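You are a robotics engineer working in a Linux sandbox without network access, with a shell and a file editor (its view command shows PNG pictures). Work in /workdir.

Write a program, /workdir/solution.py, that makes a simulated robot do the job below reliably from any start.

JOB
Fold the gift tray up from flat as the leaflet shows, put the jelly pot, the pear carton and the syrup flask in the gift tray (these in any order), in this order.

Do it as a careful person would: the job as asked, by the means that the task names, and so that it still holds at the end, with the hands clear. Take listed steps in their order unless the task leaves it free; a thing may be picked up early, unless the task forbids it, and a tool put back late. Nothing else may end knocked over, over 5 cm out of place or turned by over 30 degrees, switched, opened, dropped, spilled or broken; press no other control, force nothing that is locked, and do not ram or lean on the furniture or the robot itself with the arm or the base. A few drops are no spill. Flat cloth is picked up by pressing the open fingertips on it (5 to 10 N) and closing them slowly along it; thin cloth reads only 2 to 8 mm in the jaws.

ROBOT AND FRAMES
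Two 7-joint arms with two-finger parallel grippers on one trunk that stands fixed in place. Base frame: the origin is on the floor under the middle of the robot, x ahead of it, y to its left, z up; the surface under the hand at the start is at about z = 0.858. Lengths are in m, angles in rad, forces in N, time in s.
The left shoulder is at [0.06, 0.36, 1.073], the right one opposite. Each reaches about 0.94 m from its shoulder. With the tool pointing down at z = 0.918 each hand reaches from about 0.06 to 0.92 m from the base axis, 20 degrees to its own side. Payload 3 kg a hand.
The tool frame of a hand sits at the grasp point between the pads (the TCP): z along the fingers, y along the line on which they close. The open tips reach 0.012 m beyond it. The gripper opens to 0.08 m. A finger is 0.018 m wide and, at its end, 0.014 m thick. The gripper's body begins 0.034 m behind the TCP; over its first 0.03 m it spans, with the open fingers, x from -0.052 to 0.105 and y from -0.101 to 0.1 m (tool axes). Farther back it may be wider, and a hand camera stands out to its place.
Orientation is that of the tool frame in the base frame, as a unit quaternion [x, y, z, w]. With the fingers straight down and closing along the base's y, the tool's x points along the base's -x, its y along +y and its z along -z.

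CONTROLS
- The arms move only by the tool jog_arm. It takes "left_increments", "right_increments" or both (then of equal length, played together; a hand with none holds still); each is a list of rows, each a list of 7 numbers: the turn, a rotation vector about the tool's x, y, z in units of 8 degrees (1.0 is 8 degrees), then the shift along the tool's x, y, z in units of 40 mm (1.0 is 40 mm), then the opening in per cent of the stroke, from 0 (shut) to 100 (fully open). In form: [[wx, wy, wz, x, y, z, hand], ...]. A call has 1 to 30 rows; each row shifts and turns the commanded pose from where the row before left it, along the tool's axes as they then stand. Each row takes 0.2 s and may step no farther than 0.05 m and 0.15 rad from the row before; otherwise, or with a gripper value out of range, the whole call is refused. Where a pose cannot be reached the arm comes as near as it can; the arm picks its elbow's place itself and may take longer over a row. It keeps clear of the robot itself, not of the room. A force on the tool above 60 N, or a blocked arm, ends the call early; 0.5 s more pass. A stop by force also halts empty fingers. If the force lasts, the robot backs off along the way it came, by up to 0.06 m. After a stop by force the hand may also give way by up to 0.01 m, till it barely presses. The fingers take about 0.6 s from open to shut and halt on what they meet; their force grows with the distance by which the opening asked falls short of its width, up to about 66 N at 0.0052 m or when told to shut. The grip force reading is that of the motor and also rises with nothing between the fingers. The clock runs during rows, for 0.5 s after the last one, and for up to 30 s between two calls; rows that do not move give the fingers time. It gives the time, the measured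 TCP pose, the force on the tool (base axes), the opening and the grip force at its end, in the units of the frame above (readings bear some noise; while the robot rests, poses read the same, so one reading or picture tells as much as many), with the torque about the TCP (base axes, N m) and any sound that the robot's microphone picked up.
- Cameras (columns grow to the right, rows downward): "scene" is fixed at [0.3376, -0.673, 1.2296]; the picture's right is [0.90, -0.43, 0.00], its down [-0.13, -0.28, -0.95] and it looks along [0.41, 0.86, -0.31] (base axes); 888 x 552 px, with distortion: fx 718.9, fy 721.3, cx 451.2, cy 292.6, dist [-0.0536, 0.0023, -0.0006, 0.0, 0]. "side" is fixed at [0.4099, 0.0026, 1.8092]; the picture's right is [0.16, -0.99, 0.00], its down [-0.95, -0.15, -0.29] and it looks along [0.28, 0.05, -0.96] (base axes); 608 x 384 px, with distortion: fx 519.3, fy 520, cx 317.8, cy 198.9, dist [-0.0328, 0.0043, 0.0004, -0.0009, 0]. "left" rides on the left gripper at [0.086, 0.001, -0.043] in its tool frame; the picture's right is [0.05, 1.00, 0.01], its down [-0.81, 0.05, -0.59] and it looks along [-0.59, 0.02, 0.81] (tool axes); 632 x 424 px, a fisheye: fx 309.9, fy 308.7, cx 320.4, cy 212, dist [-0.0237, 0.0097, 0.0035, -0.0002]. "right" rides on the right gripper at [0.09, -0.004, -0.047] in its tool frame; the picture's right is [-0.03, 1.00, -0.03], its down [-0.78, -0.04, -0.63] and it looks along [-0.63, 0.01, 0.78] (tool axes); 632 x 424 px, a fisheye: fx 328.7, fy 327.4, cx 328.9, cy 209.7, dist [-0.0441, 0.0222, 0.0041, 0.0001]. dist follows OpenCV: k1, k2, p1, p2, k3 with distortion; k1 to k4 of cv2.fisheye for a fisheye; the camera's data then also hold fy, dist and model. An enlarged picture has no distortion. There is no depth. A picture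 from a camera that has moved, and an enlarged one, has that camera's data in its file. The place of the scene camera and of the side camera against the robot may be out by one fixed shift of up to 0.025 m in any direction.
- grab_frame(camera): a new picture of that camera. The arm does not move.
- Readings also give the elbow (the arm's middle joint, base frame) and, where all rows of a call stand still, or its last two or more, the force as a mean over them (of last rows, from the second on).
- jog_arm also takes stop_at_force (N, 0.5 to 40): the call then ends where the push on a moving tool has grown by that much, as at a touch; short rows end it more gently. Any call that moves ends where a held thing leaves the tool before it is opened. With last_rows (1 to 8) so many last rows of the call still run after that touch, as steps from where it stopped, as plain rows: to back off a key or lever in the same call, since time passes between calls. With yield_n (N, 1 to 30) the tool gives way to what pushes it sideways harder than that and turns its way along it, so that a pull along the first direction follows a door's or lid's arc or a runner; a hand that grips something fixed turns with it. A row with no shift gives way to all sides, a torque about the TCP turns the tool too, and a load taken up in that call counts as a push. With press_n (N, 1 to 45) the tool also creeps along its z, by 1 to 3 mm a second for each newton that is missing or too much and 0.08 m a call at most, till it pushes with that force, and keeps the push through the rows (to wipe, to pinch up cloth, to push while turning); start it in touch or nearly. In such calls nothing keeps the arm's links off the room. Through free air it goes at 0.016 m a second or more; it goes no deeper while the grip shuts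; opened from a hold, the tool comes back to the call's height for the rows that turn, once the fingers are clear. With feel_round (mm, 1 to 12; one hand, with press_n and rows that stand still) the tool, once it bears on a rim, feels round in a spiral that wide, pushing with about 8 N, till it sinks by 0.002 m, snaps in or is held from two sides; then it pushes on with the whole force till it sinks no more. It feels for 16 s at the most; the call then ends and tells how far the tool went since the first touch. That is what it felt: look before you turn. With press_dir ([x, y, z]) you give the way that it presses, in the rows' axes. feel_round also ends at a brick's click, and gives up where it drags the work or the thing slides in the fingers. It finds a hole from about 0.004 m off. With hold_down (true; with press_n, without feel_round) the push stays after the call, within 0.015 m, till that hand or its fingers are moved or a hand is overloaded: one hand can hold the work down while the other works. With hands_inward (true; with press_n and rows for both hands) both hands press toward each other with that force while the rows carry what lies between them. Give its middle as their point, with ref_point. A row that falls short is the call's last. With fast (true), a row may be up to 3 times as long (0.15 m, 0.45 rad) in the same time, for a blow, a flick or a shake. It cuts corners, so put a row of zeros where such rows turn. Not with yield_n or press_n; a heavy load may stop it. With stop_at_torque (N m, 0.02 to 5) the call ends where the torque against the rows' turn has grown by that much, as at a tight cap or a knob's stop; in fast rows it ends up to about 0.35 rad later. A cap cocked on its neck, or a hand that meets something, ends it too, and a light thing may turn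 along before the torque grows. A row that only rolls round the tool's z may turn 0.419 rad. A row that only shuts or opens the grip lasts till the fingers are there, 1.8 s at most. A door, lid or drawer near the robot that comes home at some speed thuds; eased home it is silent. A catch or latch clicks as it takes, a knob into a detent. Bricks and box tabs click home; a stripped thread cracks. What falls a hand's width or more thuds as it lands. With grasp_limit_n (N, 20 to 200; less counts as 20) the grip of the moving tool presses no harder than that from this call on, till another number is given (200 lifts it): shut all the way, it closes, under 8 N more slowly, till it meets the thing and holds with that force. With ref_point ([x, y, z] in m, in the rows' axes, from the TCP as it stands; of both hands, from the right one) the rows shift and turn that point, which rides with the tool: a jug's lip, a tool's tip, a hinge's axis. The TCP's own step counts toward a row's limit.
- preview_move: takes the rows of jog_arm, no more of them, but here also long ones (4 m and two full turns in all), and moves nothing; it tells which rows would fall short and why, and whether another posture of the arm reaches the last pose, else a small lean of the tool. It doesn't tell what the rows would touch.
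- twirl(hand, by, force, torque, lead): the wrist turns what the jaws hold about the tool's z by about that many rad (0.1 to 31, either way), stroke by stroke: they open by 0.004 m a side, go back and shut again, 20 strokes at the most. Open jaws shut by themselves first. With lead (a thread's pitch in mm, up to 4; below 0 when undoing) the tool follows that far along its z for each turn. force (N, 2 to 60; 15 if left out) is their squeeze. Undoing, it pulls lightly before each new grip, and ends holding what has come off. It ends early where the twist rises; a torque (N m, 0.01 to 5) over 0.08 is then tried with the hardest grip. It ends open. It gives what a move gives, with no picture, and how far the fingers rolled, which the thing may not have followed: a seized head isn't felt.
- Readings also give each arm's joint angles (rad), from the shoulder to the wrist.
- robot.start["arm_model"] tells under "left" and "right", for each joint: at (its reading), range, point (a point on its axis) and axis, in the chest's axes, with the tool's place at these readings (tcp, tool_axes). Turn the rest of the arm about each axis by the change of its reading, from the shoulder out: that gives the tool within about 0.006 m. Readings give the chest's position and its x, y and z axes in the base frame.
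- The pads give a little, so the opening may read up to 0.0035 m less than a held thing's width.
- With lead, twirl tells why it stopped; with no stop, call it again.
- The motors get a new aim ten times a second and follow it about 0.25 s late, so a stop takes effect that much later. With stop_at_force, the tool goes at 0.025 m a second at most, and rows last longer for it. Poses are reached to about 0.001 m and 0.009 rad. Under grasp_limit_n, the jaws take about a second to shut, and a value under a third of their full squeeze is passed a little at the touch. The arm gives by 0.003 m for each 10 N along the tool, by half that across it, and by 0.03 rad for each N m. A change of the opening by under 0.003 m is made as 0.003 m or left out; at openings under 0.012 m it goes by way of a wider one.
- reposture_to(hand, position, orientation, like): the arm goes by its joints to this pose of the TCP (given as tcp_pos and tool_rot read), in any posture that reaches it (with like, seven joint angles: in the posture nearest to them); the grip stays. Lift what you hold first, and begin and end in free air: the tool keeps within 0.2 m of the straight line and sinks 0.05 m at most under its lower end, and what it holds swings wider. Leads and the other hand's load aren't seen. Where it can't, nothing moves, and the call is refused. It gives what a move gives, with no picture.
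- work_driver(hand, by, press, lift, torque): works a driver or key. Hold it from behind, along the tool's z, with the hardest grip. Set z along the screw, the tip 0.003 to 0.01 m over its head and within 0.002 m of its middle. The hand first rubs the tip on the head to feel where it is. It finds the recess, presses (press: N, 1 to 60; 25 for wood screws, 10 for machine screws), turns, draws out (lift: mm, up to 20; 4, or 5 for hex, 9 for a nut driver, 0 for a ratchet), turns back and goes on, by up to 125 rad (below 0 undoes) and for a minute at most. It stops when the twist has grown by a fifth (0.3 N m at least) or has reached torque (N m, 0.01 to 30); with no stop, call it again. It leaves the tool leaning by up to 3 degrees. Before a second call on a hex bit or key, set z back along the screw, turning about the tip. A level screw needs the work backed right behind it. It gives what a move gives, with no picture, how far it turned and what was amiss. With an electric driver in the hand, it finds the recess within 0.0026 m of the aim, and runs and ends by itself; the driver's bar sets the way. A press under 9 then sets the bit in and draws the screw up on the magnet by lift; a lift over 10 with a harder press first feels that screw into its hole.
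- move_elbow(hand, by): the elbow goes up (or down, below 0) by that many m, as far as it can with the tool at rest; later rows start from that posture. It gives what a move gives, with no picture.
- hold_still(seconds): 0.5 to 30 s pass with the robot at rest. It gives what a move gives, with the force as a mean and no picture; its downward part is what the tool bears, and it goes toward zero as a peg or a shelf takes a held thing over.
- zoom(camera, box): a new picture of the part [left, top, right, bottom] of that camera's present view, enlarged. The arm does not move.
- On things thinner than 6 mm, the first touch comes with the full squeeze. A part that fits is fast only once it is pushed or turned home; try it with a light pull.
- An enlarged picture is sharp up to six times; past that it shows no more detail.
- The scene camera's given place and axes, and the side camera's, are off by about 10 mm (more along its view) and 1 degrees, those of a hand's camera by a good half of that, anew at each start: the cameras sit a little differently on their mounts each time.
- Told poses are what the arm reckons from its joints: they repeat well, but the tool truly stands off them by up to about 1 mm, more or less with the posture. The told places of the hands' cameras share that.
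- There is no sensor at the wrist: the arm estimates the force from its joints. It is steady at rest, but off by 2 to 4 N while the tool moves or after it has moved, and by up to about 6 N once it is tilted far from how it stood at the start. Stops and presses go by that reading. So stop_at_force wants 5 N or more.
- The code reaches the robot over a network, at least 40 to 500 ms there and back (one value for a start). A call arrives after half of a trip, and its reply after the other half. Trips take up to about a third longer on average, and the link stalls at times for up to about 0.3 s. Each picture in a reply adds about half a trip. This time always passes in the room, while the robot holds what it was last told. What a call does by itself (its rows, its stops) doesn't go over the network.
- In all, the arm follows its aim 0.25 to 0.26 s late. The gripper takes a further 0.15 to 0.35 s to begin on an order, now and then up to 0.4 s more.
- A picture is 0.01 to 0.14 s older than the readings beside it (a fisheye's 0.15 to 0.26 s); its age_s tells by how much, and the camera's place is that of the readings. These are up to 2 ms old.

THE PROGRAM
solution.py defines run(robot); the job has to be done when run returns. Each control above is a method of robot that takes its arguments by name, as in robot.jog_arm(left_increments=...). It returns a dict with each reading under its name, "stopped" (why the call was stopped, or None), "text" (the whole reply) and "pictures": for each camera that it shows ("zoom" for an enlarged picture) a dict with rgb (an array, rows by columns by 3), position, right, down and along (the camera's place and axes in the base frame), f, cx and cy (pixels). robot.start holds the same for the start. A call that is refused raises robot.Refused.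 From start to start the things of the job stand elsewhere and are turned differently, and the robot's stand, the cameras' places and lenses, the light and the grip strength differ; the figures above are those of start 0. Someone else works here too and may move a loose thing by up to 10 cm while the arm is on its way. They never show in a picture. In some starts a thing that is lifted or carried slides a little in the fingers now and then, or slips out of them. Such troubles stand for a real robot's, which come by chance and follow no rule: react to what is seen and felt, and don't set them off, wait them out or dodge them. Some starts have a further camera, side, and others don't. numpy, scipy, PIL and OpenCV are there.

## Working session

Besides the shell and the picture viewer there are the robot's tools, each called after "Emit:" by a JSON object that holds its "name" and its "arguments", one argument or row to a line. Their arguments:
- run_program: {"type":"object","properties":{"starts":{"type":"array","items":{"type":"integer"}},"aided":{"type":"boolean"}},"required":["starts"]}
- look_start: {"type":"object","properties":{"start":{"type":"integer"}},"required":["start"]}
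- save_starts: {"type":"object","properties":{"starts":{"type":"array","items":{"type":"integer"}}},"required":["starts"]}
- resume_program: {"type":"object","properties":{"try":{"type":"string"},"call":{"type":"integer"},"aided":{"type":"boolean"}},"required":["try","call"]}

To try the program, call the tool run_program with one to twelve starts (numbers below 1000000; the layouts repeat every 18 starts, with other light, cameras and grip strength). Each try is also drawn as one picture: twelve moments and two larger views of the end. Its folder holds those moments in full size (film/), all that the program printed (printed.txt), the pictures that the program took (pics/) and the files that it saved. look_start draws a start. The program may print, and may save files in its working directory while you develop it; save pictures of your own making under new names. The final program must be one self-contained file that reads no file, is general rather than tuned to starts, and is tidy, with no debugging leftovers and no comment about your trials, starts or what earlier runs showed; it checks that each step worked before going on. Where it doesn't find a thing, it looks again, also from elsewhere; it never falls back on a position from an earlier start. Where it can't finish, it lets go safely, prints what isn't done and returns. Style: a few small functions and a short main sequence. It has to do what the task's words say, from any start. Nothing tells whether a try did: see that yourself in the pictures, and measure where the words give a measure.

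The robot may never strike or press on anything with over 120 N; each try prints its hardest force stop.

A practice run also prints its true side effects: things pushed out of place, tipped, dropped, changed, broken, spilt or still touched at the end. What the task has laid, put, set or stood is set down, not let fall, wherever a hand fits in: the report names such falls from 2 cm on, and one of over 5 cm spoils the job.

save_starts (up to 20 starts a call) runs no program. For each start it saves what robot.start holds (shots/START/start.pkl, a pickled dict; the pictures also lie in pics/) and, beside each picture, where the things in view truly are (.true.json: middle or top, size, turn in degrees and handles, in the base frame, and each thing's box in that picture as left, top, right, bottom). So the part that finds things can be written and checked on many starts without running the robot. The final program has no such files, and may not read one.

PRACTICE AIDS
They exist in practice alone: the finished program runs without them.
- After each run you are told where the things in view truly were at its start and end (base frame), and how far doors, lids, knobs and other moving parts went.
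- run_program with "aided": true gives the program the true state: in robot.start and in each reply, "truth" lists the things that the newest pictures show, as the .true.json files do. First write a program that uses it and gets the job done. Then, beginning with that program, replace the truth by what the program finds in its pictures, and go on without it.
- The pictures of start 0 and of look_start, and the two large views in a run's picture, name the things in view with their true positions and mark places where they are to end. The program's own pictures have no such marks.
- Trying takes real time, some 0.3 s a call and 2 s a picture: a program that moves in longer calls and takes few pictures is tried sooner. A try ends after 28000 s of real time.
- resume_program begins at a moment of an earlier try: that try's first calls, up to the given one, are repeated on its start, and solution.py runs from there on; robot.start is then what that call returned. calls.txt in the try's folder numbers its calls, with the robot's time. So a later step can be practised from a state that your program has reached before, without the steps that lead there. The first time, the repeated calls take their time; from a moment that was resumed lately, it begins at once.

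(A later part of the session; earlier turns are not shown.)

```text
truly, parts that move: gift tray right back ear turns from 90 (shut) to 0 (open) degrees: 0 at the start, -78.9 to 159.5 on the way, 89.6 at the end; gift tray right outer wall turns from 90 (shut) to 0 (open) degrees: 0 at the start, -0.1 to 90.6 on the way, 89.4 at the end; gift tray back wall turns from 90 (shut) to 0 (open) degrees: 0 at the start, -0.1 to 161.4 on the way, 89.7 at the end; gift tray right wall top turns from 90 (shut) to 0 (open) degrees: 0 at the start, 0 to 90.6 on the way, 89 at the end; gift tray right inner wall turns from 90 (shut) to 0 (open) degrees: 0 at the start, 0 to 132.3 on the way, 90.1 at the end; gift tray right front ear turns from 90 (shut) to 0 (open) degrees: 0 at the start, -74.8 to 154.9 on the way, 89.6 at the end; gift tray left inner wall turns from 90 (shut) to 0 (open) degrees: 0 at the start, 0 to 135.1 on the way, 90.2 at the end; gift tray left back ear turns from 90 (shut) to 0 (open) degrees: 0 at the start, -78.9 to 158 on the way, 89.6 at the end
The tray is folded, and the three gifts stand in it.

start 52: the program ran to its end; ended at 653 s after 372 calls; force stops 0; side effects: none; picture: runs/139_start52/film.png
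truly, at the start (base frame, m): gift tray middle [0.594, 0.168, 0.865], turned -91.0 degrees; jelly pot middle [0.663, -0.171, 0.909], turned -73.0 degrees; gift tray inside top [0.598, 0.168, 0.867], turned -91.0 degrees; pear carton middle [0.72, -0.132, 0.922], turned 164.0 degrees; syrup flask middle [0.8, -0.08, 0.944], turned -76.0 degrees; gift tray left front ear middle [0.507, 0.309, 0.865], turned to 0.0 degrees (shut 90.0, open 0.0); gift tray left outer wall middle [0.596, 0.305, 0.865], turned to 0.0 degrees (shut 90.0, open 0.0); gift tray left wall top middle [0.597, 0.333, 0.865], turned to 0.0 degrees (shut 90.0, open 0.0); gift tray left inner wall middle [0.597, 0.36, 0.865], turned to 0.0 degrees (shut 90.0, open 0.0); gift tray front wall middle [0.503, 0.17, 0.865], turned to 0.0 degrees (shut 90.0, open 0.0); juice glass middle [0.514, 0.501, 0.906], turned 103.0 degrees; gift tray right inner wall middle [0.591, -0.024, 0.865], turned to 0.0 degrees (shut 90.0, open 0.0); gift tray left back ear middle [0.686, 0.306, 0.865], turned to 0.0 degrees (shut 90.0, open 0.0); gift tray right wall top middle [0.591, 0.003, 0.865], turned to 0.0 degrees (shut 90.0, open 0.0); gift tray right outer wall middle [0.592, 0.031, 0.865], turned to 0.0 degrees (shut 90.0, open 0.0); gift tray right front ear middle [0.502, 0.03, 0.865], turned to 0.0 degrees (shut 90.0, open 0.0)
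truly, at the end (base frame, m): gift tray middle [0.5, 0.178, 0.865], turned -90.0 degrees; jelly pot middle [0.498, 0.11, 0.899], turned 2.0 degrees; gift tray inside top [0.504, 0.178, 0.866], turned -90.0 degrees; pear carton middle [0.523, 0.233, 0.912], turned -90.0 degrees; syrup flask middle [0.477, 0.17, 0.934], turned -46.0 degrees; gift tray left wall top middle [0.5, 0.288, 0.913], turned to 88.8 degrees (shut 90.0, open 0.0); gift tray left inner wall middle [0.5, 0.284, 0.89], turned to 90.4 degrees (shut 90.0, open 0.0); gift tray left outer wall middle [0.5, 0.291, 0.889], turned to 89.4 degrees (shut 90.0, open 0.0); gift tray left back ear middle [0.538, 0.288, 0.888], turned to 89.6 degrees (shut 90.0, open 0.0); gift tray left front ear middle [0.463, 0.288, 0.888], turned to 89.6 degrees (shut 90.0, open 0.0); gift tray back wall middle [0.567, 0.178, 0.889], turned to 89.4 degrees (shut 90.0, open 0.0); gift tray front wall middle [0.433, 0.178, 0.889], turned to 89.4 degrees (shut 90.0, open 0.0); gift tray right board middle [0.732, -0.138, 0.87], turned -58.0 degrees; gift tray right wall top middle [0.5, 0.068, 0.913], turned to 88.1 degrees (shut 90.0, open 0.0); gift tray right inner wall middle [0.5, 0.071, 0.89], turned to 91.1 degrees (shut 90.0, open 0.0); gift tray right outer wall middle [0.5, 0.064, 0.889], turned to 89.4 degrees (shut 90.0, open 0.0)
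truly, parts that move: gift tray left front ear turns from 90 (shut) to 0 (open) degrees: 0 at the start, -78.9 to 155.7 on the way, 89.6 at the end; gift tray left outer wall turns from 90 (shut) to 0 (open) degrees: 0 at the start, -0.1 to 90.6 on the way, 89.4 at the end; gift tray left wall top turns from 90 (shut) to 0 (open) degrees: 0 at the start, 0 to 90.3 on the way, 88.8 at the end; gift tray left inner wall turns from 90 (shut) to 0 (open) degrees: 0 at the start, 0 to 130.2 on the way, 90.4 at the end; gift tray front wall turns from 90 (shut) to 0 (open) degrees: 0 at the start, -0.1 to 161.2 on the way, 89.4 at the end; gift tray right inner wall turns from 90 (shut) to 0 (open) degrees: 0 at the start, 0 to 134.4 on the way, 91.1 at the end; gift tray left back ear turns from 90 (shut) to 0 (open) degrees: 0 at the start, -74.2 to 154 on the way, 89.6 at the end; gift tray right wall top turns from 90 (shut) to 0 (open) degrees: 0 at the start, 0 to 89.1 on the way, 88.1 at the end
The tray is folded, and the three gifts stand in it.

start 53: the program ran to its end; ended at 761 s after 402 calls; force stops 0; side effects: none; picture: runs/139_start53/film.png
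truly, at the start (base frame, m): gift tray middle [0.612, -0.002, 0.852], turned -98.0 degrees; jelly pot middle [0.663, -0.317, 0.896], turned -16.0 degrees; gift tray inside top [0.616, -0.003, 0.853], turned -98.0 degrees; pear carton middle [0.571, -0.303, 0.906], turned -167.0 degrees; syrup flask middle [0.501, -0.273, 0.931], turned 152.0 degrees; gift tray front wall middle [0.522, 0.011, 0.852], turned to 0.0 degrees (shut 90.0, open 0.0); hazelnut cup middle [0.543, -0.495, 0.888], turned -112.0 degrees; gift tray left front ear middle [0.544, 0.148, 0.852], turned to 0.0 degrees (shut 90.0, open 0.0); gift tray right board middle [0.58, -0.297, 0.857], turned 76.0 degrees; gift tray right front ear middle [0.503, -0.127, 0.852], turned to 0.0 degrees (shut 90.0, open 0.0); gift tray left outer wall middle [0.632, 0.134, 0.852], turned to 0.0 degrees (shut 90.0, open 0.0); gift tray right inner wall middle [0.584, -0.192, 0.852], turned to 0.0 degrees (shut 90.0, open 0.0); gift tray left wall top middle [0.636, 0.161, 0.852], turned to 0.0 degrees (shut 90.0, open 0.0); gift tray right outer wall middle [0.592, -0.138, 0.852], turned to 0.0 degrees (shut 90.0, open 0.0); gift tray left inner wall middle [0.64, 0.188, 0.852], turned to 0.0 degrees (shut 90.0, open 0.0); gift tray right wall top middle [0.588, -0.165, 0.852], turned to 0.0 degrees (shut 90.0, open 0.0)
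truly, at the end (base frame, m): gift tray middle [0.5, 0.13, 0.852], turned -90.0 degrees; jelly pot middle [0.501, 0.066, 0.886], turned 75.0 degrees; gift tray inside top [0.504, 0.13, 0.853], turned -90.0 degrees; pear carton middle [0.522, 0.187, 0.896], turned -91.0 degrees; syrup flask middle [0.478, 0.123, 0.921], turned -179.0 degrees; gift tray left wall top middle [0.501, 0.24, 0.9], turned to 87.8 degrees (shut 90.0, open 0.0); gift tray left inner wall middle [0.501, 0.236, 0.877], turned to 91.4 degrees (shut 90.0, open 0.0); gift tray left outer wall middle [0.501, 0.243, 0.876], turned to 89.4 degrees (shut 90.0, open 0.0); gift tray left back ear middle [0.539, 0.24, 0.875], turned to 89.6 degrees (shut 90.0, open 0.0); gift tray left front ear middle [0.464, 0.24, 0.875], turned to 89.6 degrees (shut 90.0, open 0.0); gift tray back wall middle [0.567, 0.129, 0.876], turned to 89.4 degrees (shut 90.0, open 0.0); gift tray front wall middle [0.434, 0.13, 0.876], turned to 89.4 degrees (shut 90.0, open 0.0); gift tray right board middle [0.58, -0.297, 0.857], turned 76.0 degrees; gift tray right wall top middle [0.5, 0.019, 0.9], turned to 87.8 degrees (shut 90.0, open 0.0); gift tray right inner wall middle [0.5, 0.023, 0.877], turned to 91.4 degrees (shut 90.0, open 0.0); gift tray right outer wall middle [0.5, 0.016, 0.876], turned to 89.4 degrees (shut 90.0, open 0.0)
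truly, parts that move: gift tray front wall turns from 90 (shut) to 0 (open) degrees: 0 at the start, -0.1 to 161.3 on the way, 89.4 at the end; gift tray left front ear turns from 90 (shut) to 0 (open) degrees: 0 at the start, -78.9 to 155.3 on the way, 89.6 at the end; gift tray right front ear turns from 90 (shut) to 0 (open) degrees: 0 at the start, -78.9 to 153.4 on the way, 89.6 at the end; gift tray left outer wall turns from 90 (shut) to 0 (open) degrees: 0 at the start, -0.1 to 90.9 on the way, 89.4 at the end; gift tray right inner wall turns from 90 (shut) to 0 (open) degrees: 0 at the start, 0 to 137.4 on the way, 91.4 at the end; gift tray left wall top turns from 90 (shut) to 0 (open) degrees: 0 at the start, 0 to 89.5 on the way, 87.8 at the end; gift tray right outer wall turns from 90 (shut) to 0 (open) degrees: 0 at the start, 0 to 90.7 on the way, 89.4 at the end; gift tray left inner wall turns from 90 (shut) to 0 (open) degrees: 0 at the start, 0 to 122.8 on the way, 91.4 at the end
The tray is folded, and the three gifts stand in it.

start 54: the program ran to its end; ended at 760 s after 409 calls; force stops 0; side effects: none; picture: runs/139_start54/film.png
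truly, at the start (base frame, m): gift tray middle [0.638, 0.159, 0.859], turned -42.0 degrees; jelly pot middle [0.517, -0.149, 0.901], turned -99.0 degrees; gift tray inside top [0.641, 0.162, 0.861], turned -42.0 degrees; pear carton middle [0.591, -0.2, 0.915], turned 162.0 degrees; syrup flask middle [0.667, -0.227, 0.931], turned -177.0 degrees; gift tray right board middle [0.598, -0.188, 0.864], turned -113.0 degrees; gift tray left inner wall middle [0.497, 0.288, 0.859], turned to 0.0 degrees (shut 90.0, open 0.0); gift tray left wall top middle [0.517, 0.27, 0.859], turned to 0.0 degrees (shut 90.0, open 0.0); gift tray left outer wall middle [0.537, 0.251, 0.859], turned to 0.0 degrees (shut 90.0, open 0.0); gift tray left front ear middle [0.475, 0.187, 0.859], turned to 0.0 degrees (shut 90.0, open 0.0); gift tray left back ear middle [0.596, 0.319, 0.859], turned to 0.0 degrees (shut 90.0, open 0.0); hazelnut cup middle [0.559, -0.398, 0.896], turned -132.0 degrees; gift tray right front ear middle [0.681, -0.001, 0.859], turned to 0.0 degrees (shut 90.0, open 0.0); gift tray front wall middle [0.577, 0.092, 0.859], turned to 0.0 degrees (shut 90.0, open 0.0); gift tray back wall middle [0.7, 0.226, 0.859], turned to 0.0 degrees (shut 90.0, open 0.0); juice glass middle [0.688, 0.466, 0.901], turned 84.0 degrees
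truly, at the end (base frame, m): gift tray middle [0.508, 0.178, 0.859], turned -91.0 degrees; jelly pot middle [0.508, 0.113, 0.892], turned 6.0 degrees; gift tray inside top [0.512, 0.178, 0.861], turned -91.0 degrees; pear carton middle [0.53, 0.236, 0.906], turned -90.0 degrees; syrup flask middle [0.485, 0.172, 0.922], turned -147.0 degrees; gift tray left wall top middle [0.509, 0.289, 0.908], turned to 88.1 degrees (shut 90.0, open 0.0); gift tray left inner wall middle [0.509, 0.285, 0.884], turned to 91.1 degrees (shut 90.0, open 0.0); gift tray left outer wall middle [0.509, 0.292, 0.884], turned to 89.4 degrees (shut 90.0, open 0.0); gift tray left back ear middle [0.546, 0.288, 0.883], turned to 89.6 degrees (shut 90.0, open 0.0); gift tray left front ear middle [0.472, 0.289, 0.882], turned to 89.6 degrees (shut 90.0, open 0.0); gift tray back wall middle [0.574, 0.178, 0.884], turned to 89.4 degrees (shut 90.0, open 0.0); gift tray front wall middle [0.441, 0.179, 0.884], turned to 90.0 degrees (shut 90.0, open 0.0); gift tray right board middle [0.598, -0.188, 0.864], turned -113.0 degrees; gift tray right wall top middle [0.507, 0.068, 0.908], turned to 87.5 degrees (shut 90.0, open 0.0); gift tray right inner wall middle [0.507, 0.072, 0.884], turned to 91.6 degrees (shut 90.0, open 0.0); gift tray right outer wall middle [0.507, 0.065, 0.884], turned to 89.4 degrees (shut 90.0, open 0.0)
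truly, parts that move: gift tray left inner wall turns from 90 (shut) to 0 (open) degrees: 0 at the start, 0 to 130.3 on the way, 91.1 at the end; gift tray left wall top turns from 90 (shut) to 0 (open) degrees: 0 at the start, 0 to 89.6 on the way, 88.1 at the end; gift tray left outer wall turns from 90 (shut) to 0 (open) degrees: 0 at the start, -0.1 to 90.6 on the way, 89.4 at the end; gift tray left front ear turns from 90 (shut) to 0 (open) degrees: 0 at the start, -78.9 to 156.4 on the way, 89.6 at the end; gift tray left back ear turns from 90 (shut) to 0 (open) degrees: 0 at the start, -75.2 to 156.7 on the way, 89.6 at the end; gift tray right front ear turns from 90 (shut) to 0 (open) degrees: 0 at the start, -78.9 to 156.9 on the way, 89.6 at the end; gift tray front wall turns from 90 (shut) to 0 (open) degrees: 0 at the start, -0.1 to 161.3 on the way, 90 at the end; gift tray back wall turns from 90 (shut) to 0 (open) degrees: 0 at the start, -0.1 to 159.9 on the way, 89.4 at the end
Moving a gift broke off: it is not between the fingers
The tray is folded, and the three gifts stand in it.

start 55: the program ran to its end; ended at 875 s after 408 calls; force stops 0; side effects: none; picture: runs/139_start55/film.png
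truly, at the start (base frame, m): gift tray middle [0.554, 0.249, 0.868], turned -74.0 degrees; jelly pot middle [0.554, -0.076, 0.908], turned -97.0 degrees; gift tray inside top [0.558, 0.25, 0.87], turned -74.0 degrees; pear carton middle [0.638, -0.026, 0.921], turned -173.0 degrees; syrup flask middle [0.729, 0.007, 0.944], turned 94.0 degrees; hazelnut cup middle [0.612, -0.24, 0.904], turned -112.0 degrees; gift tray right board middle [0.642, -0.034, 0.873], turned -70.0 degrees; gift tray left front ear middle [0.43, 0.358, 0.868], turned to 0.0 degrees (shut 90.0, open 0.0); oat cup middle [0.715, -0.36, 0.904], turned -54.0 degrees; gift tray left outer wall middle [0.516, 0.381, 0.868], turned to 0.0 degrees (shut 90.0, open 0.0); gift tray left wall top middle [0.509, 0.407, 0.868], turned to 0.0 degrees (shut 90.0, open 0.0); gift tray front wall middle [0.467, 0.224, 0.868], turned to 0.0 degrees (shut 90.0, open 0.0); gift tray left inner wall middle [0.502, 0.433, 0.868], turned to 0.0 degrees (shut 90.0, open 0.0); gift tray right inner wall middle [0.607, 0.064, 0.868], turned to 0.0 degrees (shut 90.0, open 0.0); muesli bowl middle [0.848, -0.289, 0.896], turned 136.0 degrees; gift tray right wall top middle [0.599, 0.09, 0.868], turned to 0.0 degrees (shut 90.0, open 0.0)
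truly, at the end (base frame, m): gift tray middle [0.472, 0.183, 0.868], turned -99.0 degrees; jelly pot middle [0.462, 0.119, 0.899], turned -43.0 degrees; gift tray inside top [0.476, 0.182, 0.87], turned -99.0 degrees; pear carton middle [0.481, 0.24, 0.912], turned -99.0 degrees; syrup flask middle [0.448, 0.182, 0.935], turned 100.0 degrees; gift tray left wall top middle [0.49, 0.292, 0.916], turned to 90.6 degrees (shut 90.0, open 0.0); gift tray left outer wall middle [0.49, 0.295, 0.892], turned to 89.4 degrees (shut 90.0, open 0.0); gift tray left inner wall middle [0.489, 0.288, 0.893], turned to 88.6 degrees (shut 90.0, open 0.0); gift tray left front ear middle [0.453, 0.298, 0.891], turned to 89.6 degrees (shut 90.0, open 0.0); gift tray left back ear middle [0.527, 0.285, 0.891], turned to 89.6 degrees (shut 90.0, open 0.0); gift tray right board middle [0.642, -0.034, 0.873], turned -70.0 degrees; gift tray front wall middle [0.406, 0.194, 0.892], turned to 89.8 degrees (shut 90.0, open 0.0); gift tray back wall middle [0.538, 0.172, 0.892], turned to 89.5 degrees (shut 90.0, open 0.0); gift tray right back ear middle [0.491, 0.068, 0.891], turned to 89.6 degrees (shut 90.0, open 0.0); gift tray right wall top middle [0.454, 0.074, 0.916], turned to 89.3 degrees (shut 90.0, open 0.0); gift tray right outer wall middle [0.454, 0.071, 0.892], turned to 89.4 degrees (shut 90.0, open 0.0)
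truly, parts that move: gift tray left front ear turns from 90 (shut) to 0 (open) degrees: 0 at the start, -78.9 to 153.9 on the way, 89.6 at the end; gift tray left outer wall turns from 90 (shut) to 0 (open) degrees: 0 at the start, -0.1 to 90.6 on the way, 89.4 at the end; gift tray left wall top turns from 90 (shut) to 0 (open) degrees: 0 at the start, 0 to 92 on the way, 90.6 at the end; gift tray front wall turns from 90 (shut) to 0 (open) degrees: 0 at the start, -0.1 to 161.5 on the way, 89.8 at the end; gift tray left inner wall turns from 90 (shut) to 0 (open) degrees: 0 at the start, 0 to 129.8 on the way, 88.6 at the end; gift tray right inner wall turns from 90 (shut) to 0 (open) degrees: 0 at the start, 0 to 133.2 on the way, 89.8 at the end; gift tray right wall top turns from 90 (shut) to 0 (open) degrees: 0 at the start, 0 to 90.6 on the way, 89.3 at the end; gift tray right front ear turns from 90 (shut) to 0 (open) degrees: 0 at the start, -78.9 to 156.3 on the way, 89.6 at the end
The tray is folded, and the three gifts stand in it.

start 56: the program ran to its end; ended at 719 s after 392 calls; force stops 0; side effects: none; picture: runs/139_start56/film.png
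truly, at the start (base frame, m): gift tray middle [0.557, 0.203, 0.857], turned 92.0 degrees; jelly pot middle [0.495, -0.166, 0.898], turned 3.0 degrees; gift tray inside top [0.553, 0.203, 0.858], turned 92.0 degrees; pear carton middle [0.581, -0.178, 0.91], turned -6.0 degrees; syrup flask middle [0.669, -0.157, 0.932], turned 120.0 degrees; gift tray right back ear middle [0.464, 0.339, 0.857], turned to 0.0 degrees (shut 90.0, open 0.0); gift tray right outer wall middle [0.553, 0.34, 0.857], turned to 0.0 degrees (shut 90.0, open 0.0); gift tray right wall top middle [0.552, 0.368, 0.857], turned to 0.0 degrees (shut 90.0, open 0.0); gift tray right board middle [0.575, -0.169, 0.861], turned -91.0 degrees; gift tray right inner wall middle [0.551, 0.394, 0.857], turned to 0.0 degrees (shut 90.0, open 0.0); gift tray back wall middle [0.467, 0.2, 0.857], turned to 0.0 degrees (shut 90.0, open 0.0); hazelnut cup middle [0.581, -0.334, 0.893], turned -138.0 degrees; gift tray right front ear middle [0.642, 0.345, 0.857], turned to 0.0 degrees (shut 90.0, open 0.0); juice glass middle [0.572, 0.515, 0.898], turned 88.0 degrees; gift tray left inner wall middle [0.563, 0.011, 0.857], turned to 0.0 degrees (shut 90.0, open 0.0); gift tray front wall middle [0.648, 0.206, 0.857], turned to 0.0 degrees (shut 90.0, open 0.0)
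truly, at the end (base frame, m): gift tray middle [0.503, 0.18, 0.857], turned 91.0 degrees; jelly pot middle [0.504, 0.113, 0.889], turned 64.0 degrees; gift tray inside top [0.499, 0.18, 0.858], turned 91.0 degrees; pear carton middle [0.524, 0.244, 0.9], turned 1.0 degrees; syrup flask middle [0.481, 0.181, 0.922], turned 150.0 degrees; gift tray right wall top middle [0.501, 0.291, 0.905], turned to 88.6 degrees (shut 90.0, open 0.0); gift tray back wall middle [0.436, 0.179, 0.881], turned to 90.0 degrees (shut 90.0, open 0.0); gift tray left wall top middle [0.505, 0.07, 0.905], turned to 88.5 degrees (shut 90.0, open 0.0); gift tray front wall middle [0.57, 0.181, 0.881], turned to 89.4 degrees (shut 90.0, open 0.0); gift tray right inner wall middle [0.501, 0.287, 0.881], turned to 90.5 degrees (shut 90.0, open 0.0); gift tray right back ear middle [0.464, 0.29, 0.879], turned to 89.6 degrees (shut 90.0, open 0.0); gift tray right outer wall middle [0.501, 0.294, 0.881], turned to 89.4 degrees (shut 90.0, open 0.0); gift tray left inner wall middle [0.504, 0.074, 0.881], turned to 90.7 degrees (shut 90.0, open 0.0); gift tray right front ear middle [0.539, 0.291, 0.88], turned to 89.6 degrees (shut 90.0, open 0.0); gift tray left back ear middle [0.467, 0.07, 0.879], turned to 89.6 degrees (shut 90.0, open 0.0); gift tray left outer wall middle [0.505, 0.067, 0.881], turned to 89.4 degrees (shut 90.0, open 0.0)
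truly, parts that move: gift tray right back ear turns from 90 (shut) to 0 (open) degrees: 0 at the start, -78.9 to 153.5 on the way, 89.6 at the end; gift tray right outer wall turns from 90 (shut) to 0 (open) degrees: 0 at the start, -0.1 to 90.6 on the way, 89.4 at the end; gift tray right wall top turns from 90 (shut) to 0 (open) degrees: 0 at the start, 0 to 90.1 on the way, 88.6 at the end; gift tray right inner wall turns from 90 (shut) to 0 (open) degrees: 0 at the start, 0 to 130.2 on the way, 90.5 at the end; gift tray back wall turns from 90 (shut) to 0 (open) degrees: 0 at the start, -0.1 to 161.4 on the way, 90 at the end; gift tray right front ear turns from 90 (shut) to 0 (open) degrees: 0 at the start, -73.7 to 154.3 on the way, 89.6 at the end; gift tray left inner wall turns from 90 (shut) to 0 (open) degrees: 0 at the start, 0 to 135.6 on the way, 90.7 at the end; gift tray front wall turns from 90 (shut) to 0 (open) degrees: 0 at the start, 0 to 159.4 on the way, 89.4 at the end
The tray is folded, and the three gifts stand in it.

start 57: the program ran to its end; ended at 625 s after 345 calls; force stops 0; side effects: none; picture: runs/139_start57/film.png
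truly, at the start (base frame, m): gift tray middle [0.634, 0.166, 0.858], turned -80.0 degrees; jelly pot middle [0.628, -0.174, 0.901], turned 179.0 degrees; gift tray inside top [0.638, 0.167, 0.859], turned -80.0 degrees; pear carton middle [0.712, -0.12, 0.908], turned 148.0 degrees; syrup flask middle [0.775, -0.095, 0.931], turned 19.0 degrees; gift tray left front ear middle [0.523, 0.289, 0.858], turned to 0.0 degrees (shut 90.0, open 0.0); gift tray front wall middle [0.544, 0.151, 0.858], turned to 0.0 degrees (shut 90.0, open 0.0); hazelnut cup middle [0.757, -0.289, 0.894], turned -94.0 degrees; gift tray right board middle [0.707, -0.125, 0.862], turned -63.0 degrees; gift tray left outer wall middle [0.611, 0.302, 0.858], turned to 0.0 degrees (shut 90.0, open 0.0); gift tray left wall top middle [0.606, 0.329, 0.858], turned to 0.0 degrees (shut 90.0, open 0.0); gift tray left inner wall middle [0.602, 0.355, 0.858], turned to 0.0 degrees (shut 90.0, open 0.0); gift tray right inner wall middle [0.666, -0.023, 0.858], turned to 0.0 degrees (shut 90.0, open 0.0); oat cup middle [0.733, -0.412, 0.894], turned -54.0 degrees; gift tray right wall top middle [0.661, 0.004, 0.858], turned to 0.0 degrees (shut 90.0, open 0.0); gift tray left back ear middle [0.699, 0.318, 0.858], turned to 0.0 degrees (shut 90.0, open 0.0)
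truly, at the end (base frame, m): gift tray middle [0.522, 0.179, 0.858], turned -87.0 degrees; jelly pot middle [0.526, 0.116, 0.892], turned -72.0 degrees; gift tray inside top [0.526, 0.179, 0.859], turned -87.0 degrees; pear carton middle [0.523, 0.178, 0.899], turned -87.0 degrees; syrup flask middle [0.543, 0.245, 0.922], turned 51.0 degrees; gift tray left wall top middle [0.516, 0.289, 0.906], turned to 89.4 degrees (shut 90.0, open 0.0); gift tray left inner wall middle [0.516, 0.285, 0.882], turned to 89.7 degrees (shut 90.0, open 0.0); gift tray left outer wall middle [0.516, 0.292, 0.882], turned to 89.4 degrees (shut 90.0, open 0.0); gift tray left back ear middle [0.553, 0.291, 0.881], turned to 89.6 degrees (shut 90.0, open 0.0); gift tray left front ear middle [0.479, 0.287, 0.881], turned to 89.6 degrees (shut 90.0, open 0.0); gift tray back wall middle [0.589, 0.183, 0.882], turned to 89.4 degrees (shut 90.0, open 0.0); gift tray front wall middle [0.456, 0.175, 0.882], turned to 89.8 degrees (shut 90.0, open 0.0); gift tray right board middle [0.707, -0.125, 0.862], turned -63.0 degrees; gift tray right wall top middle [0.528, 0.069, 0.906], turned to 88.5 degrees (shut 90.0, open 0.0); gift tray right inner wall middle [0.528, 0.073, 0.882], turned to 90.6 degrees (shut 90.0, open 0.0); gift tray right outer wall middle [0.528, 0.066, 0.882], turned to 89.4 degrees (shut 90.0, open 0.0)
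truly, parts that move: gift tray left front ear turns from 90 (shut) to 0 (open) degrees: 0 at the start, -78.9 to 155.5 on the way, 89.6 at the end; gift tray front wall turns from 90 (shut) to 0 (open) degrees: 0 at the start, -0.1 to 161.5 on the way, 89.8 at the end; gift tray left outer wall turns from 90 (shut) to 0 (open) degrees: 0 at the start, -0.1 to 90.6 on the way, 89.4 at the end; gift tray left wall top turns from 90 (shut) to 0 (open) degrees: 0 at the start, 0 to 90.9 on the way, 89.4 at the end; gift tray left inner wall turns from 90 (shut) to 0 (open) degrees: 0 at the start, 0 to 129 on the way, 89.7 at the end; gift tray right inner wall turns from 90 (shut) to 0 (open) degrees: 0 at the start, 0 to 134.3 on the way, 90.6 at the end; gift tray right wall top turns from 90 (shut) to 0 (open) degrees: 0 at the start, 0 to 89.7 on the way, 88.5 at the end; gift tray left back ear turns from 90 (shut) to 0 (open) degrees: 0 at the start, -75 to 155.5 on the way, 89.6 at the end
The tray is folded, and the three gifts stand in it.

start 58: the program ran to its end; ended at 716 s after 361 calls; force stops 0; side effects: none; picture: runs/139_start58/film.png
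truly, at the start (base frame, m): gift tray middle [0.735, 0.206, 0.857], turned 65.0 degrees; jelly pot middle [0.551, -0.071, 0.899], turned -104.0 degrees; gift tray inside top [0.732, 0.208, 0.859], turned 65.0 degrees; pear carton middle [0.633, -0.087, 0.912], turned -139.0 degrees; syrup flask middle [0.704, -0.12, 0.931], turned -46.0 degrees; gift tray right board middle [0.627, -0.096, 0.862], turned -106.0 degrees; hazelnut cup middle [0.58, -0.33, 0.893], turned -176.0 degrees; gift tray left inner wall middle [0.654, 0.032, 0.857], turned to 0.0 degrees (shut 90.0, open 0.0); gift tray left wall top middle [0.666, 0.057, 0.857], turned to 0.0 degrees (shut 90.0, open 0.0); gift tray left outer wall middle [0.677, 0.081, 0.857], turned to 0.0 degrees (shut 90.0, open 0.0); gift tray left front ear middle [0.757, 0.042, 0.857], turned to 0.0 degrees (shut 90.0, open 0.0); gift tray left back ear middle [0.596, 0.118, 0.857], turned to 0.0 degrees (shut 90.0, open 0.0); gift tray leaflet middle [0.929, -0.102, 0.988], turned -102.0 degrees; gift tray back wall middle [0.653, 0.244, 0.857], turned to 0.0 degrees (shut 90.0, open 0.0); gift tray right back ear middle [0.713, 0.37, 0.857], turned to 0.0 degrees (shut 90.0, open 0.0); oat cup middle [0.598, -0.469, 0.893], turned -160.0 degrees
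truly, at the end (base frame, m): gift tray middle [0.475, 0.181, 0.857], turned 80.0 degrees; jelly pot middle [0.464, 0.118, 0.889], turned -54.0 degrees; gift tray inside top [0.471, 0.182, 0.858], turned 80.0 degrees; pear carton middle [0.508, 0.241, 0.902], turned -10.0 degrees; syrup flask middle [0.454, 0.185, 0.921], turned -26.0 degrees; gift tray right wall top middle [0.494, 0.29, 0.905], turned to 89.2 degrees (shut 90.0, open 0.0); gift tray right inner wall middle [0.493, 0.286, 0.882], turned to 89.9 degrees (shut 90.0, open 0.0); gift tray right outer wall middle [0.494, 0.293, 0.881], turned to 89.4 degrees (shut 90.0, open 0.0); gift tray right back ear middle [0.457, 0.296, 0.88], turned to 89.6 degrees (shut 90.0, open 0.0); gift tray right front ear middle [0.531, 0.283, 0.88], turned to 89.6 degrees (shut 90.0, open 0.0); gift tray back wall middle [0.409, 0.193, 0.881], turned to 89.7 degrees (shut 90.0, open 0.0); gift tray right board middle [0.627, -0.096, 0.862], turned -106.0 degrees; gift tray front wall middle [0.541, 0.17, 0.881], turned to 89.4 degrees (shut 90.0, open 0.0); gift tray left wall top middle [0.456, 0.073, 0.905], turned to 88.0 degrees (shut 90.0, open 0.0); gift tray left inner wall middle [0.457, 0.076, 0.882], turned to 91.1 degrees (shut 90.0, open 0.0); gift tray left front ear middle [0.493, 0.066, 0.88], turned to 89.6 degrees (shut 90.0, open 0.0)
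truly, parts that move: gift tray left inner wall turns from 90 (shut) to 0 (open) degrees: 0 at the start, 0 to 133.5 on the way, 91.1 at the end; gift tray left wall top turns from 90 (shut) to 0 (open) degrees: 0 at the start, 0 to 88.9 on the way, 88 at the end; gift tray left outer wall turns from 90 (shut) to 0 (open) degrees: 0 at the start, 0 to 90.7 on the way, 89.4 at the end; gift tray left front ear turns from 90 (shut) to 0 (open) degrees: 0 at the start, -66.4 to 153.7 on the way, 89.6 at the end; gift tray left back ear turns from 90 (shut) to 0 (open) degrees: 0 at the start, -78.9 to 156.4 on the way, 89.6 at the end; gift tray back wall turns from 90 (shut) to 0 (open) degrees: 0 at the start, -0.1 to 161.2 on the way, 89.7 at the end; gift tray right back ear turns from 90 (shut) to 0 (open) degrees: 0 at the start, -78.9 to 156.3 on the way, 89.6 at the end; gift tray right outer wall turns from 90 (shut) to 0 (open) degrees: 0 at the start, -0.1 to 90.6 on the way, 89.4 at the end
The tray is folded, and the three gifts stand in it.

start 59: the program ran to its end; ended at 712 s after 361 calls; force stops 0; side effects: none; picture: runs/139_start59/film.png
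truly, at the start (base frame, m): gift tray middle [0.67, 0.102, 0.871], turned 94.0 degrees; jelly pot middle [0.564, -0.212, 0.914], turned 150.0 degrees; gift tray inside top [0.666, 0.101, 0.873], turned 94.0 degrees; pear carton middle [0.657, -0.214, 0.923], turned -132.0 degrees; syrup flask middle [0.739, -0.205, 0.951], turned -110.0 degrees; gift tray right board middle [0.649, -0.21, 0.875], turned -94.0 degrees; hazelnut cup middle [0.639, -0.376, 0.907], turned -100.0 degrees; gift tray left back ear middle [0.589, -0.043, 0.871], turned to 0.0 degrees (shut 90.0, open 0.0); gift tray right back ear middle [0.572, 0.235, 0.871], turned to 0.0 degrees (shut 90.0, open 0.0); gift tray right wall top middle [0.66, 0.266, 0.871], turned to 0.0 degrees (shut 90.0, open 0.0); gift tray right inner wall middle [0.658, 0.293, 0.871], turned to 0.0 degrees (shut 90.0, open 0.0); gift tray right outer wall middle [0.661, 0.239, 0.871], turned to 0.0 degrees (shut 90.0, open 0.0); gift tray left inner wall middle [0.682, -0.09, 0.871], turned to 0.0 degrees (shut 90.0, open 0.0); juice glass middle [0.684, 0.436, 0.912], turned 86.0 degrees; gift tray left wall top middle [0.68, -0.063, 0.871], turned to 0.0 degrees (shut 90.0, open 0.0); gift tray right front ear middle [0.75, 0.246, 0.871], turned to 0.0 degrees (shut 90.0, open 0.0)
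truly, at the end (base frame, m): gift tray middle [0.513, 0.177, 0.871], turned 88.0 degrees; jelly pot middle [0.51, 0.114, 0.906], turned -107.0 degrees; gift tray inside top [0.509, 0.177, 0.873], turned 88.0 degrees; pear carton middle [0.49, 0.174, 0.915], turned -2.0 degrees; syrup flask middle [0.515, 0.237, 0.943], turned -82.0 degrees; gift tray right wall top middle [0.517, 0.287, 0.919], turned to 88.6 degrees (shut 90.0, open 0.0); gift tray right outer wall middle [0.517, 0.291, 0.895], turned to 89.4 degrees (shut 90.0, open 0.0); gift tray right back ear middle [0.48, 0.289, 0.894], turned to 89.6 degrees (shut 90.0, open 0.0); gift tray front wall middle [0.579, 0.175, 0.895], turned to 89.4 degrees (shut 90.0, open 0.0); gift tray back wall middle [0.446, 0.18, 0.895], turned to 89.4 degrees (shut 90.0, open 0.0); gift tray right board middle [0.649, -0.21, 0.875], turned -94.0 degrees; gift tray left wall top middle [0.508, 0.067, 0.919], turned to 89.6 degrees (shut 90.0, open 0.0); gift tray left inner wall middle [0.508, 0.071, 0.896], turned to 89.6 degrees (shut 90.0, open 0.0); gift tray left outer wall middle [0.508, 0.064, 0.895], turned to 89.4 degrees (shut 90.0, open 0.0); gift tray left front ear middle [0.546, 0.066, 0.894], turned to 89.6 degrees (shut 90.0, open 0.0); gift tray left back ear middle [0.471, 0.069, 0.894], turned to 89.6 degrees (shut 90.0, open 0.0)
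truly, parts that move: gift tray left back ear turns from 90 (shut) to 0 (open) degrees: 0 at the start, -78.9 to 154.1 on the way, 89.6 at the end; gift tray right back ear turns from 90 (shut) to 0 (open) degrees: 0 at the start, -78.9 to 156.8 on the way, 89.6 at the end; gift tray right wall top turns from 90 (shut) to 0 (open) degrees: 0 at the start, 0 to 90.3 on the way, 88.6 at the end; gift tray right inner wall turns from 90 (shut) to 0 (open) degrees: 0 at the start, 0 to 124 on the way, 90.5 at the end; gift tray right outer wall turns from 90 (shut) to 0 (open) degrees: 0 at the start, -0.1 to 90.6 on the way, 89.4 at the end; gift tray left inner wall turns from 90 (shut) to 0 (open) degrees: 0 at the start, 0 to 106 on the way, 89.6 at the end; gift tray left wall top turns from 90 (shut) to 0 (open) degrees: 0 at the start, -0.4 to 89.6 on the way, 89.6 at the end; gift tray right front ear turns from 90 (shut) to 0 (open) degrees: 0 at the start, -74.2 to 155.1 on the way, 89.6 at the end
The tray is folded, and the three gifts stand in it.

start 60: the program ran to its end; ended at 730 s after 353 calls; force stops 2, the hardest at 67 N; side effects: none; picture: runs/139_start60/film.png
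truly, at the start (base frame, m): gift tray middle [0.619, 0.161, 0.857], turned 113.0 degrees; jelly pot middle [0.578, -0.159, 0.9], turned 33.0 degrees; gift tray inside top [0.616, 0.16, 0.859], turned 113.0 degrees; pear carton middle [0.68, -0.136, 0.908], turned -11.0 degrees; syrup flask middle [0.752, -0.102, 0.928], turned 55.0 degrees; gift tray right inner wall middle [0.546, 0.338, 0.857], turned to 0.0 degrees (shut 90.0, open 0.0); gift tray right back ear middle [0.483, 0.255, 0.857], turned to 0.0 degrees (shut 90.0, open 0.0); gift tray right wall top middle [0.556, 0.313, 0.857], turned to 0.0 degrees (shut 90.0, open 0.0); gift tray right outer wall middle [0.567, 0.288, 0.857], turned to 0.0 degrees (shut 90.0, open 0.0); hazelnut cup middle [0.647, -0.331, 0.894], turned -146.0 degrees; gift tray right board middle [0.669, -0.132, 0.862], turned -75.0 degrees; gift tray right front ear middle [0.648, 0.324, 0.857], turned to 0.0 degrees (shut 90.0, open 0.0); gift tray back wall middle [0.536, 0.126, 0.857], turned to 0.0 degrees (shut 90.0, open 0.0); juice glass middle [0.523, 0.551, 0.898], turned 98.0 degrees; gift tray left back ear middle [0.59, -0.002, 0.857], turned to 0.0 degrees (shut 90.0, open 0.0); gift tray front wall middle [0.703, 0.196, 0.857], turned to 0.0 degrees (shut 90.0, open 0.0)
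truly, at the end (base frame, m): gift tray middle [0.501, 0.181, 0.857], turned 88.0 degrees; jelly pot middle [0.506, 0.235, 0.891], turned 105.0 degrees; gift tray inside top [0.497, 0.181, 0.859], turned 88.0 degrees; pear carton middle [0.5, 0.121, 0.899], turned 87.0 degrees; syrup flask middle [0.482, 0.18, 0.92], turned 83.0 degrees; gift tray right wall top middle [0.506, 0.291, 0.905], turned to 89.4 degrees (shut 90.0, open 0.0); gift tray right inner wall middle [0.506, 0.288, 0.882], turned to 89.7 degrees (shut 90.0, open 0.0); gift tray right outer wall middle [0.506, 0.295, 0.881], turned to 89.4 degrees (shut 90.0, open 0.0); gift tray right front ear middle [0.543, 0.29, 0.88], turned to 89.6 degrees (shut 90.0, open 0.0); gift tray right back ear middle [0.469, 0.293, 0.88], turned to 89.6 degrees (shut 90.0, open 0.0); gift tray front wall middle [0.568, 0.179, 0.881], turned to 89.4 degrees (shut 90.0, open 0.0); gift tray back wall middle [0.435, 0.184, 0.881], turned to 89.9 degrees (shut 90.0, open 0.0); gift tray right board middle [0.669, -0.132, 0.862], turned -75.0 degrees; gift tray left wall top middle [0.497, 0.071, 0.906], turned to 87.0 degrees (shut 90.0, open 0.0); gift tray left inner wall middle [0.497, 0.075, 0.882], turned to 92.1 degrees (shut 90.0, open 0.0); gift tray left outer wall middle [0.497, 0.068, 0.881], turned to 89.4 degrees (shut 90.0, open 0.0)
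truly, parts that move: gift tray right inner wall turns from 90 (shut) to 0 (open) degrees: 0 at the start, 0 to 129.1 on the way, 89.7 at the end; gift tray right back ear turns from 90 (shut) to 0 (open) degrees: 0 at the start, -78.9 to 155.9 on the way, 89.6 at the end; gift tray right wall top turns from 90 (shut) to 0 (open) degrees: 0 at the start, 0 to 91 on the way, 89.4 at the end; gift tray right outer wall turns from 90 (shut) to 0 (open) degrees: 0 at the start, -0.1 to 90.5 on the way, 89.4 at the end; gift tray right front ear turns from 90 (shut) to 0 (open) degrees: 0 at the start, -73.9 to 155.1 on the way, 89.6 at the end; gift tray back wall turns from 90 (shut) to 0 (open) degrees: 0 at the start, -0.1 to 161.4 on the way, 89.9 at the end; gift tray left back ear turns from 90 (shut) to 0 (open) degrees: 0 at the start, -78.9 to 155 on the way, 89.6 at the end; gift tray front wall turns from 90 (shut) to 0 (open) degrees: 0 at the start, 0 to 159.5 on the way, 89.4 at the end
The tray is folded, and the three gifts stand in it.
```

```bash
cd /workdir && mkdir -p dev/bak139 && cp src/*.py dev/bak139/ && ls runs/139_start60/film && python3 - <<'EOF'
from PIL import Image, ImageDraw
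ims=[]
for s in range(49,61):
    im=Image.open(f'runs/139_start{s}/film.png'); w,h=im.size
    a=im.crop((0,600,640,h)).resize((480,300)); ImageDraw.Draw(a).text((4,4),str(s),fill='white'); ims.append(a)
M=Image.new('RGB',(480*4,900))
for i,a in enumerate(ims): M.paste(a,(480*(i%4),300*(i//4)))
M.save('v/ends139.png')
import glob
ims=[]
for s in range(49,61):
    f=sorted(glob.glob(f'runs/139_start{s}/pics/*_left.png'))[-1]
    a=Image.open(f).convert('RGB').resize((474,318)); ImageDraw.Draw(a).text((4,4),str(s),fill='white'); ims.append(a)
M=Image.new('RGB',(474*4,318*3))
for i,a in enumerate(ims): M.paste(a,(474*(i%4),318*(i//4)))
M.save('v/ends139b.png')
EOF
```

```text
00_0s.png
01_28s.png
02_65s.png
03_90s.png
04_130s.png
05_165s.png
06_239s.png
07_304s.png
08_428s.png
09_528s.png
10_693s.png
11_730s.png
```

View /workdir/v/ends139b.png

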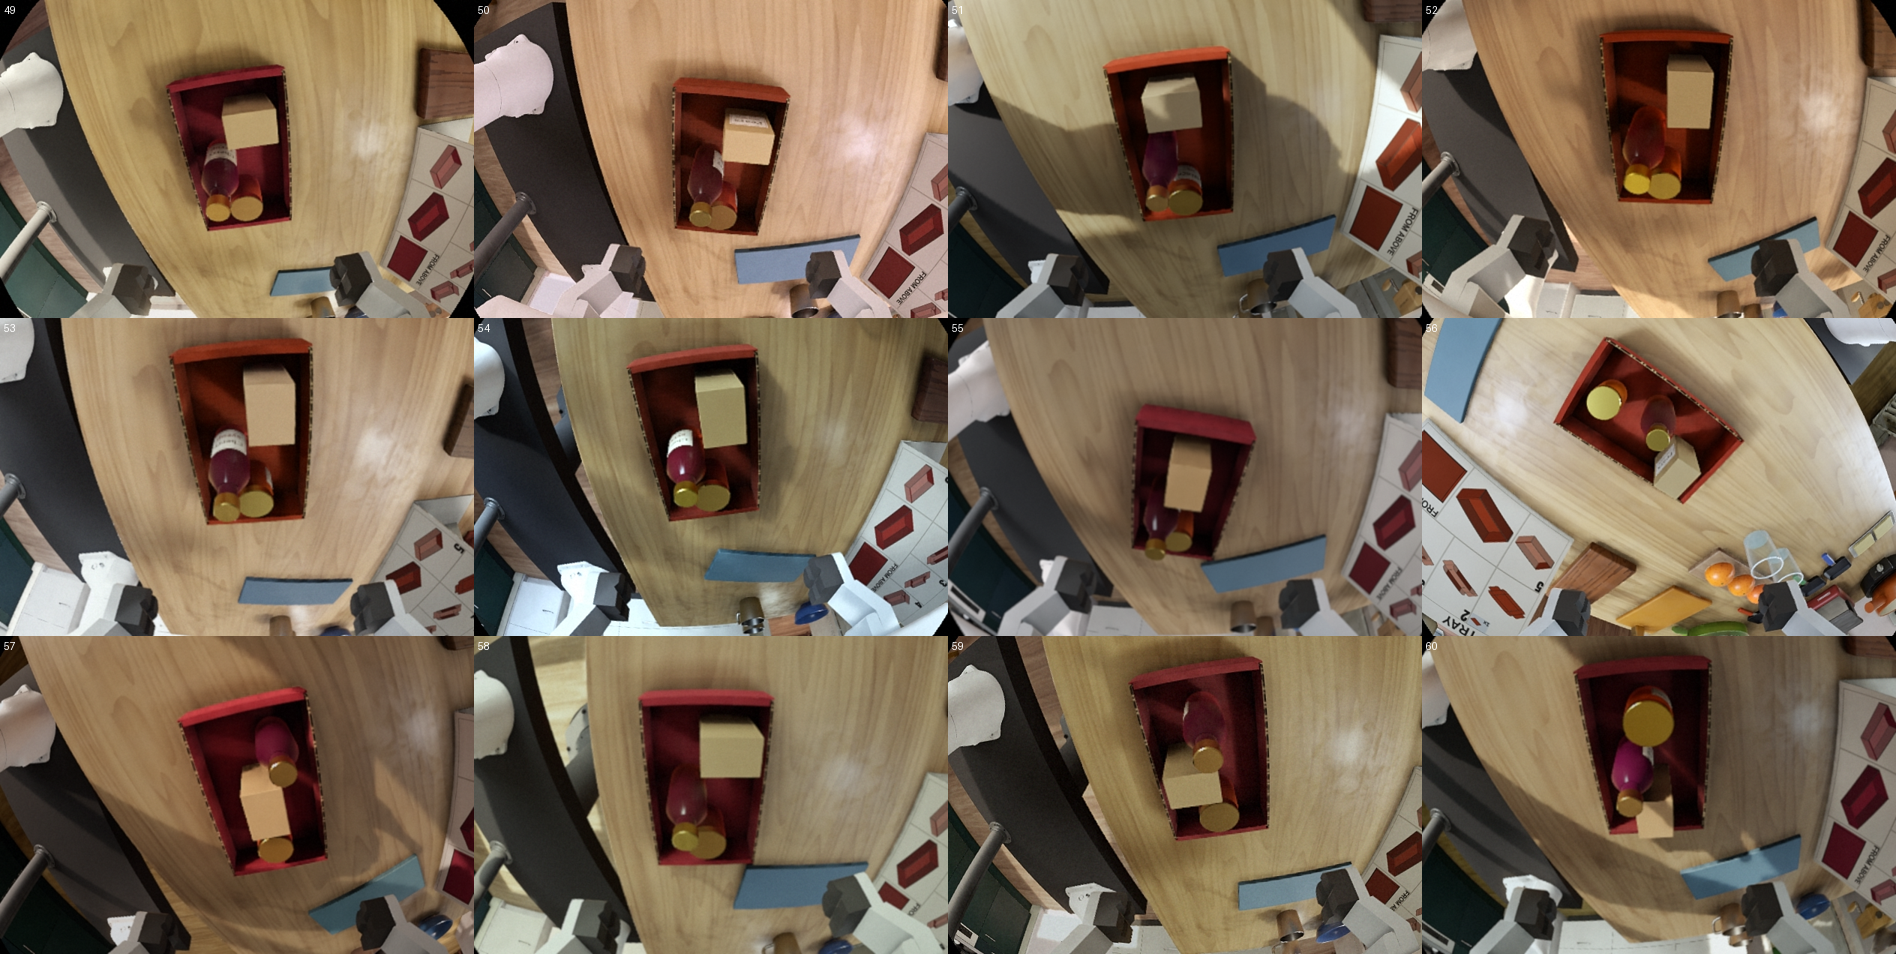

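```bash
cd /workdir && python3 - <<'EOF'
L=[l.split() for l in open('runs/139_start54/calls.txt')]
print(' '.join(f"{l[0]}{'G' if l[3]=='grab_frame' else ':'+l[1]}" for l in L[280:] if l[0].isdigit()))
EOF
ls runs/139_start54/pics | grep right.png | tail -32 | tr '\n' ' '; md5sum solution.py
```

```text
281:500.8 282:501.6 283:502.4 284:503.1 285:506.5 286:508.5 287:512.1 288G 289G 290:517.4 291:519.2 292:521.6 293:524.1 294:526.6 295:528.2 296:529.4 297:531.4 298:533.5 299G 300G 301:536.8 302:542.0 303G 304G 305:545.7 306G 307G 308:548.9 309G 310G 311:558.2 312:561.0 313G 314:563.1 315:565.9 316:567.1 317:568.1 318:569.9 319:570.9 320:572.9 321:574.4 322:576.0 323:577.0 324:578.8 325:579.8 326:581.6 327:583.0 328:584.8 329:586.3 330:588.1 331:589.6 332:591.2 333:592.2 334:594.0 335:595.0 336:600.9 337G 338:602.7 339:606.9 340:608.5 341:610.7 342:617.0 343G 344G 345:621.5 346G 347G 348:624.6 349G 350G 351:636.9 352:640.9 353G 354:642.4 355:645.2 356:647.2 357:650.1 358:652.3 359:657.7 360G 361G 362:661.3 363G 364G 365:664.6 366G 367G 368:676.2 369:679.2 370G 371:681.2 372:684.0 373:686.5 374:690.7 375G 376:691.9 377:695.8 378:697.4 379:699.8 380:705.4 381G 382G 383:709.1 384G 385G 386:712.2 387G 388G 389:723.1 390:726.5 391G 392:728.3 393:731.1 394:732.9 395:738.1 396G 397:739.3 398:743.3 399:744.9 400:747.1 401:753.1 402G 403G 404:756.7 405G 406G 407:759.9 408G 409G
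100_right.png 122_right.png 140_right.png 154_right.png 174_right.png 186_right.png 208_right.png 230_right.png 264_right.png 276_right.png 294_right.png 330_right.png 342_right.png 346_right.png 349_right.png 352_right.png 356_right.png 389_right.png 392_right.png 395_right.png 398_right.png 407_right.png 410_right.png 413_right.png 417_right.png 429_right.png 432_right.png 435_right.png 439_right.png 451_right.png 454_right.png 457_right.png dc39fc6f8304757c0a5f311ec788df5a  solution.py
```

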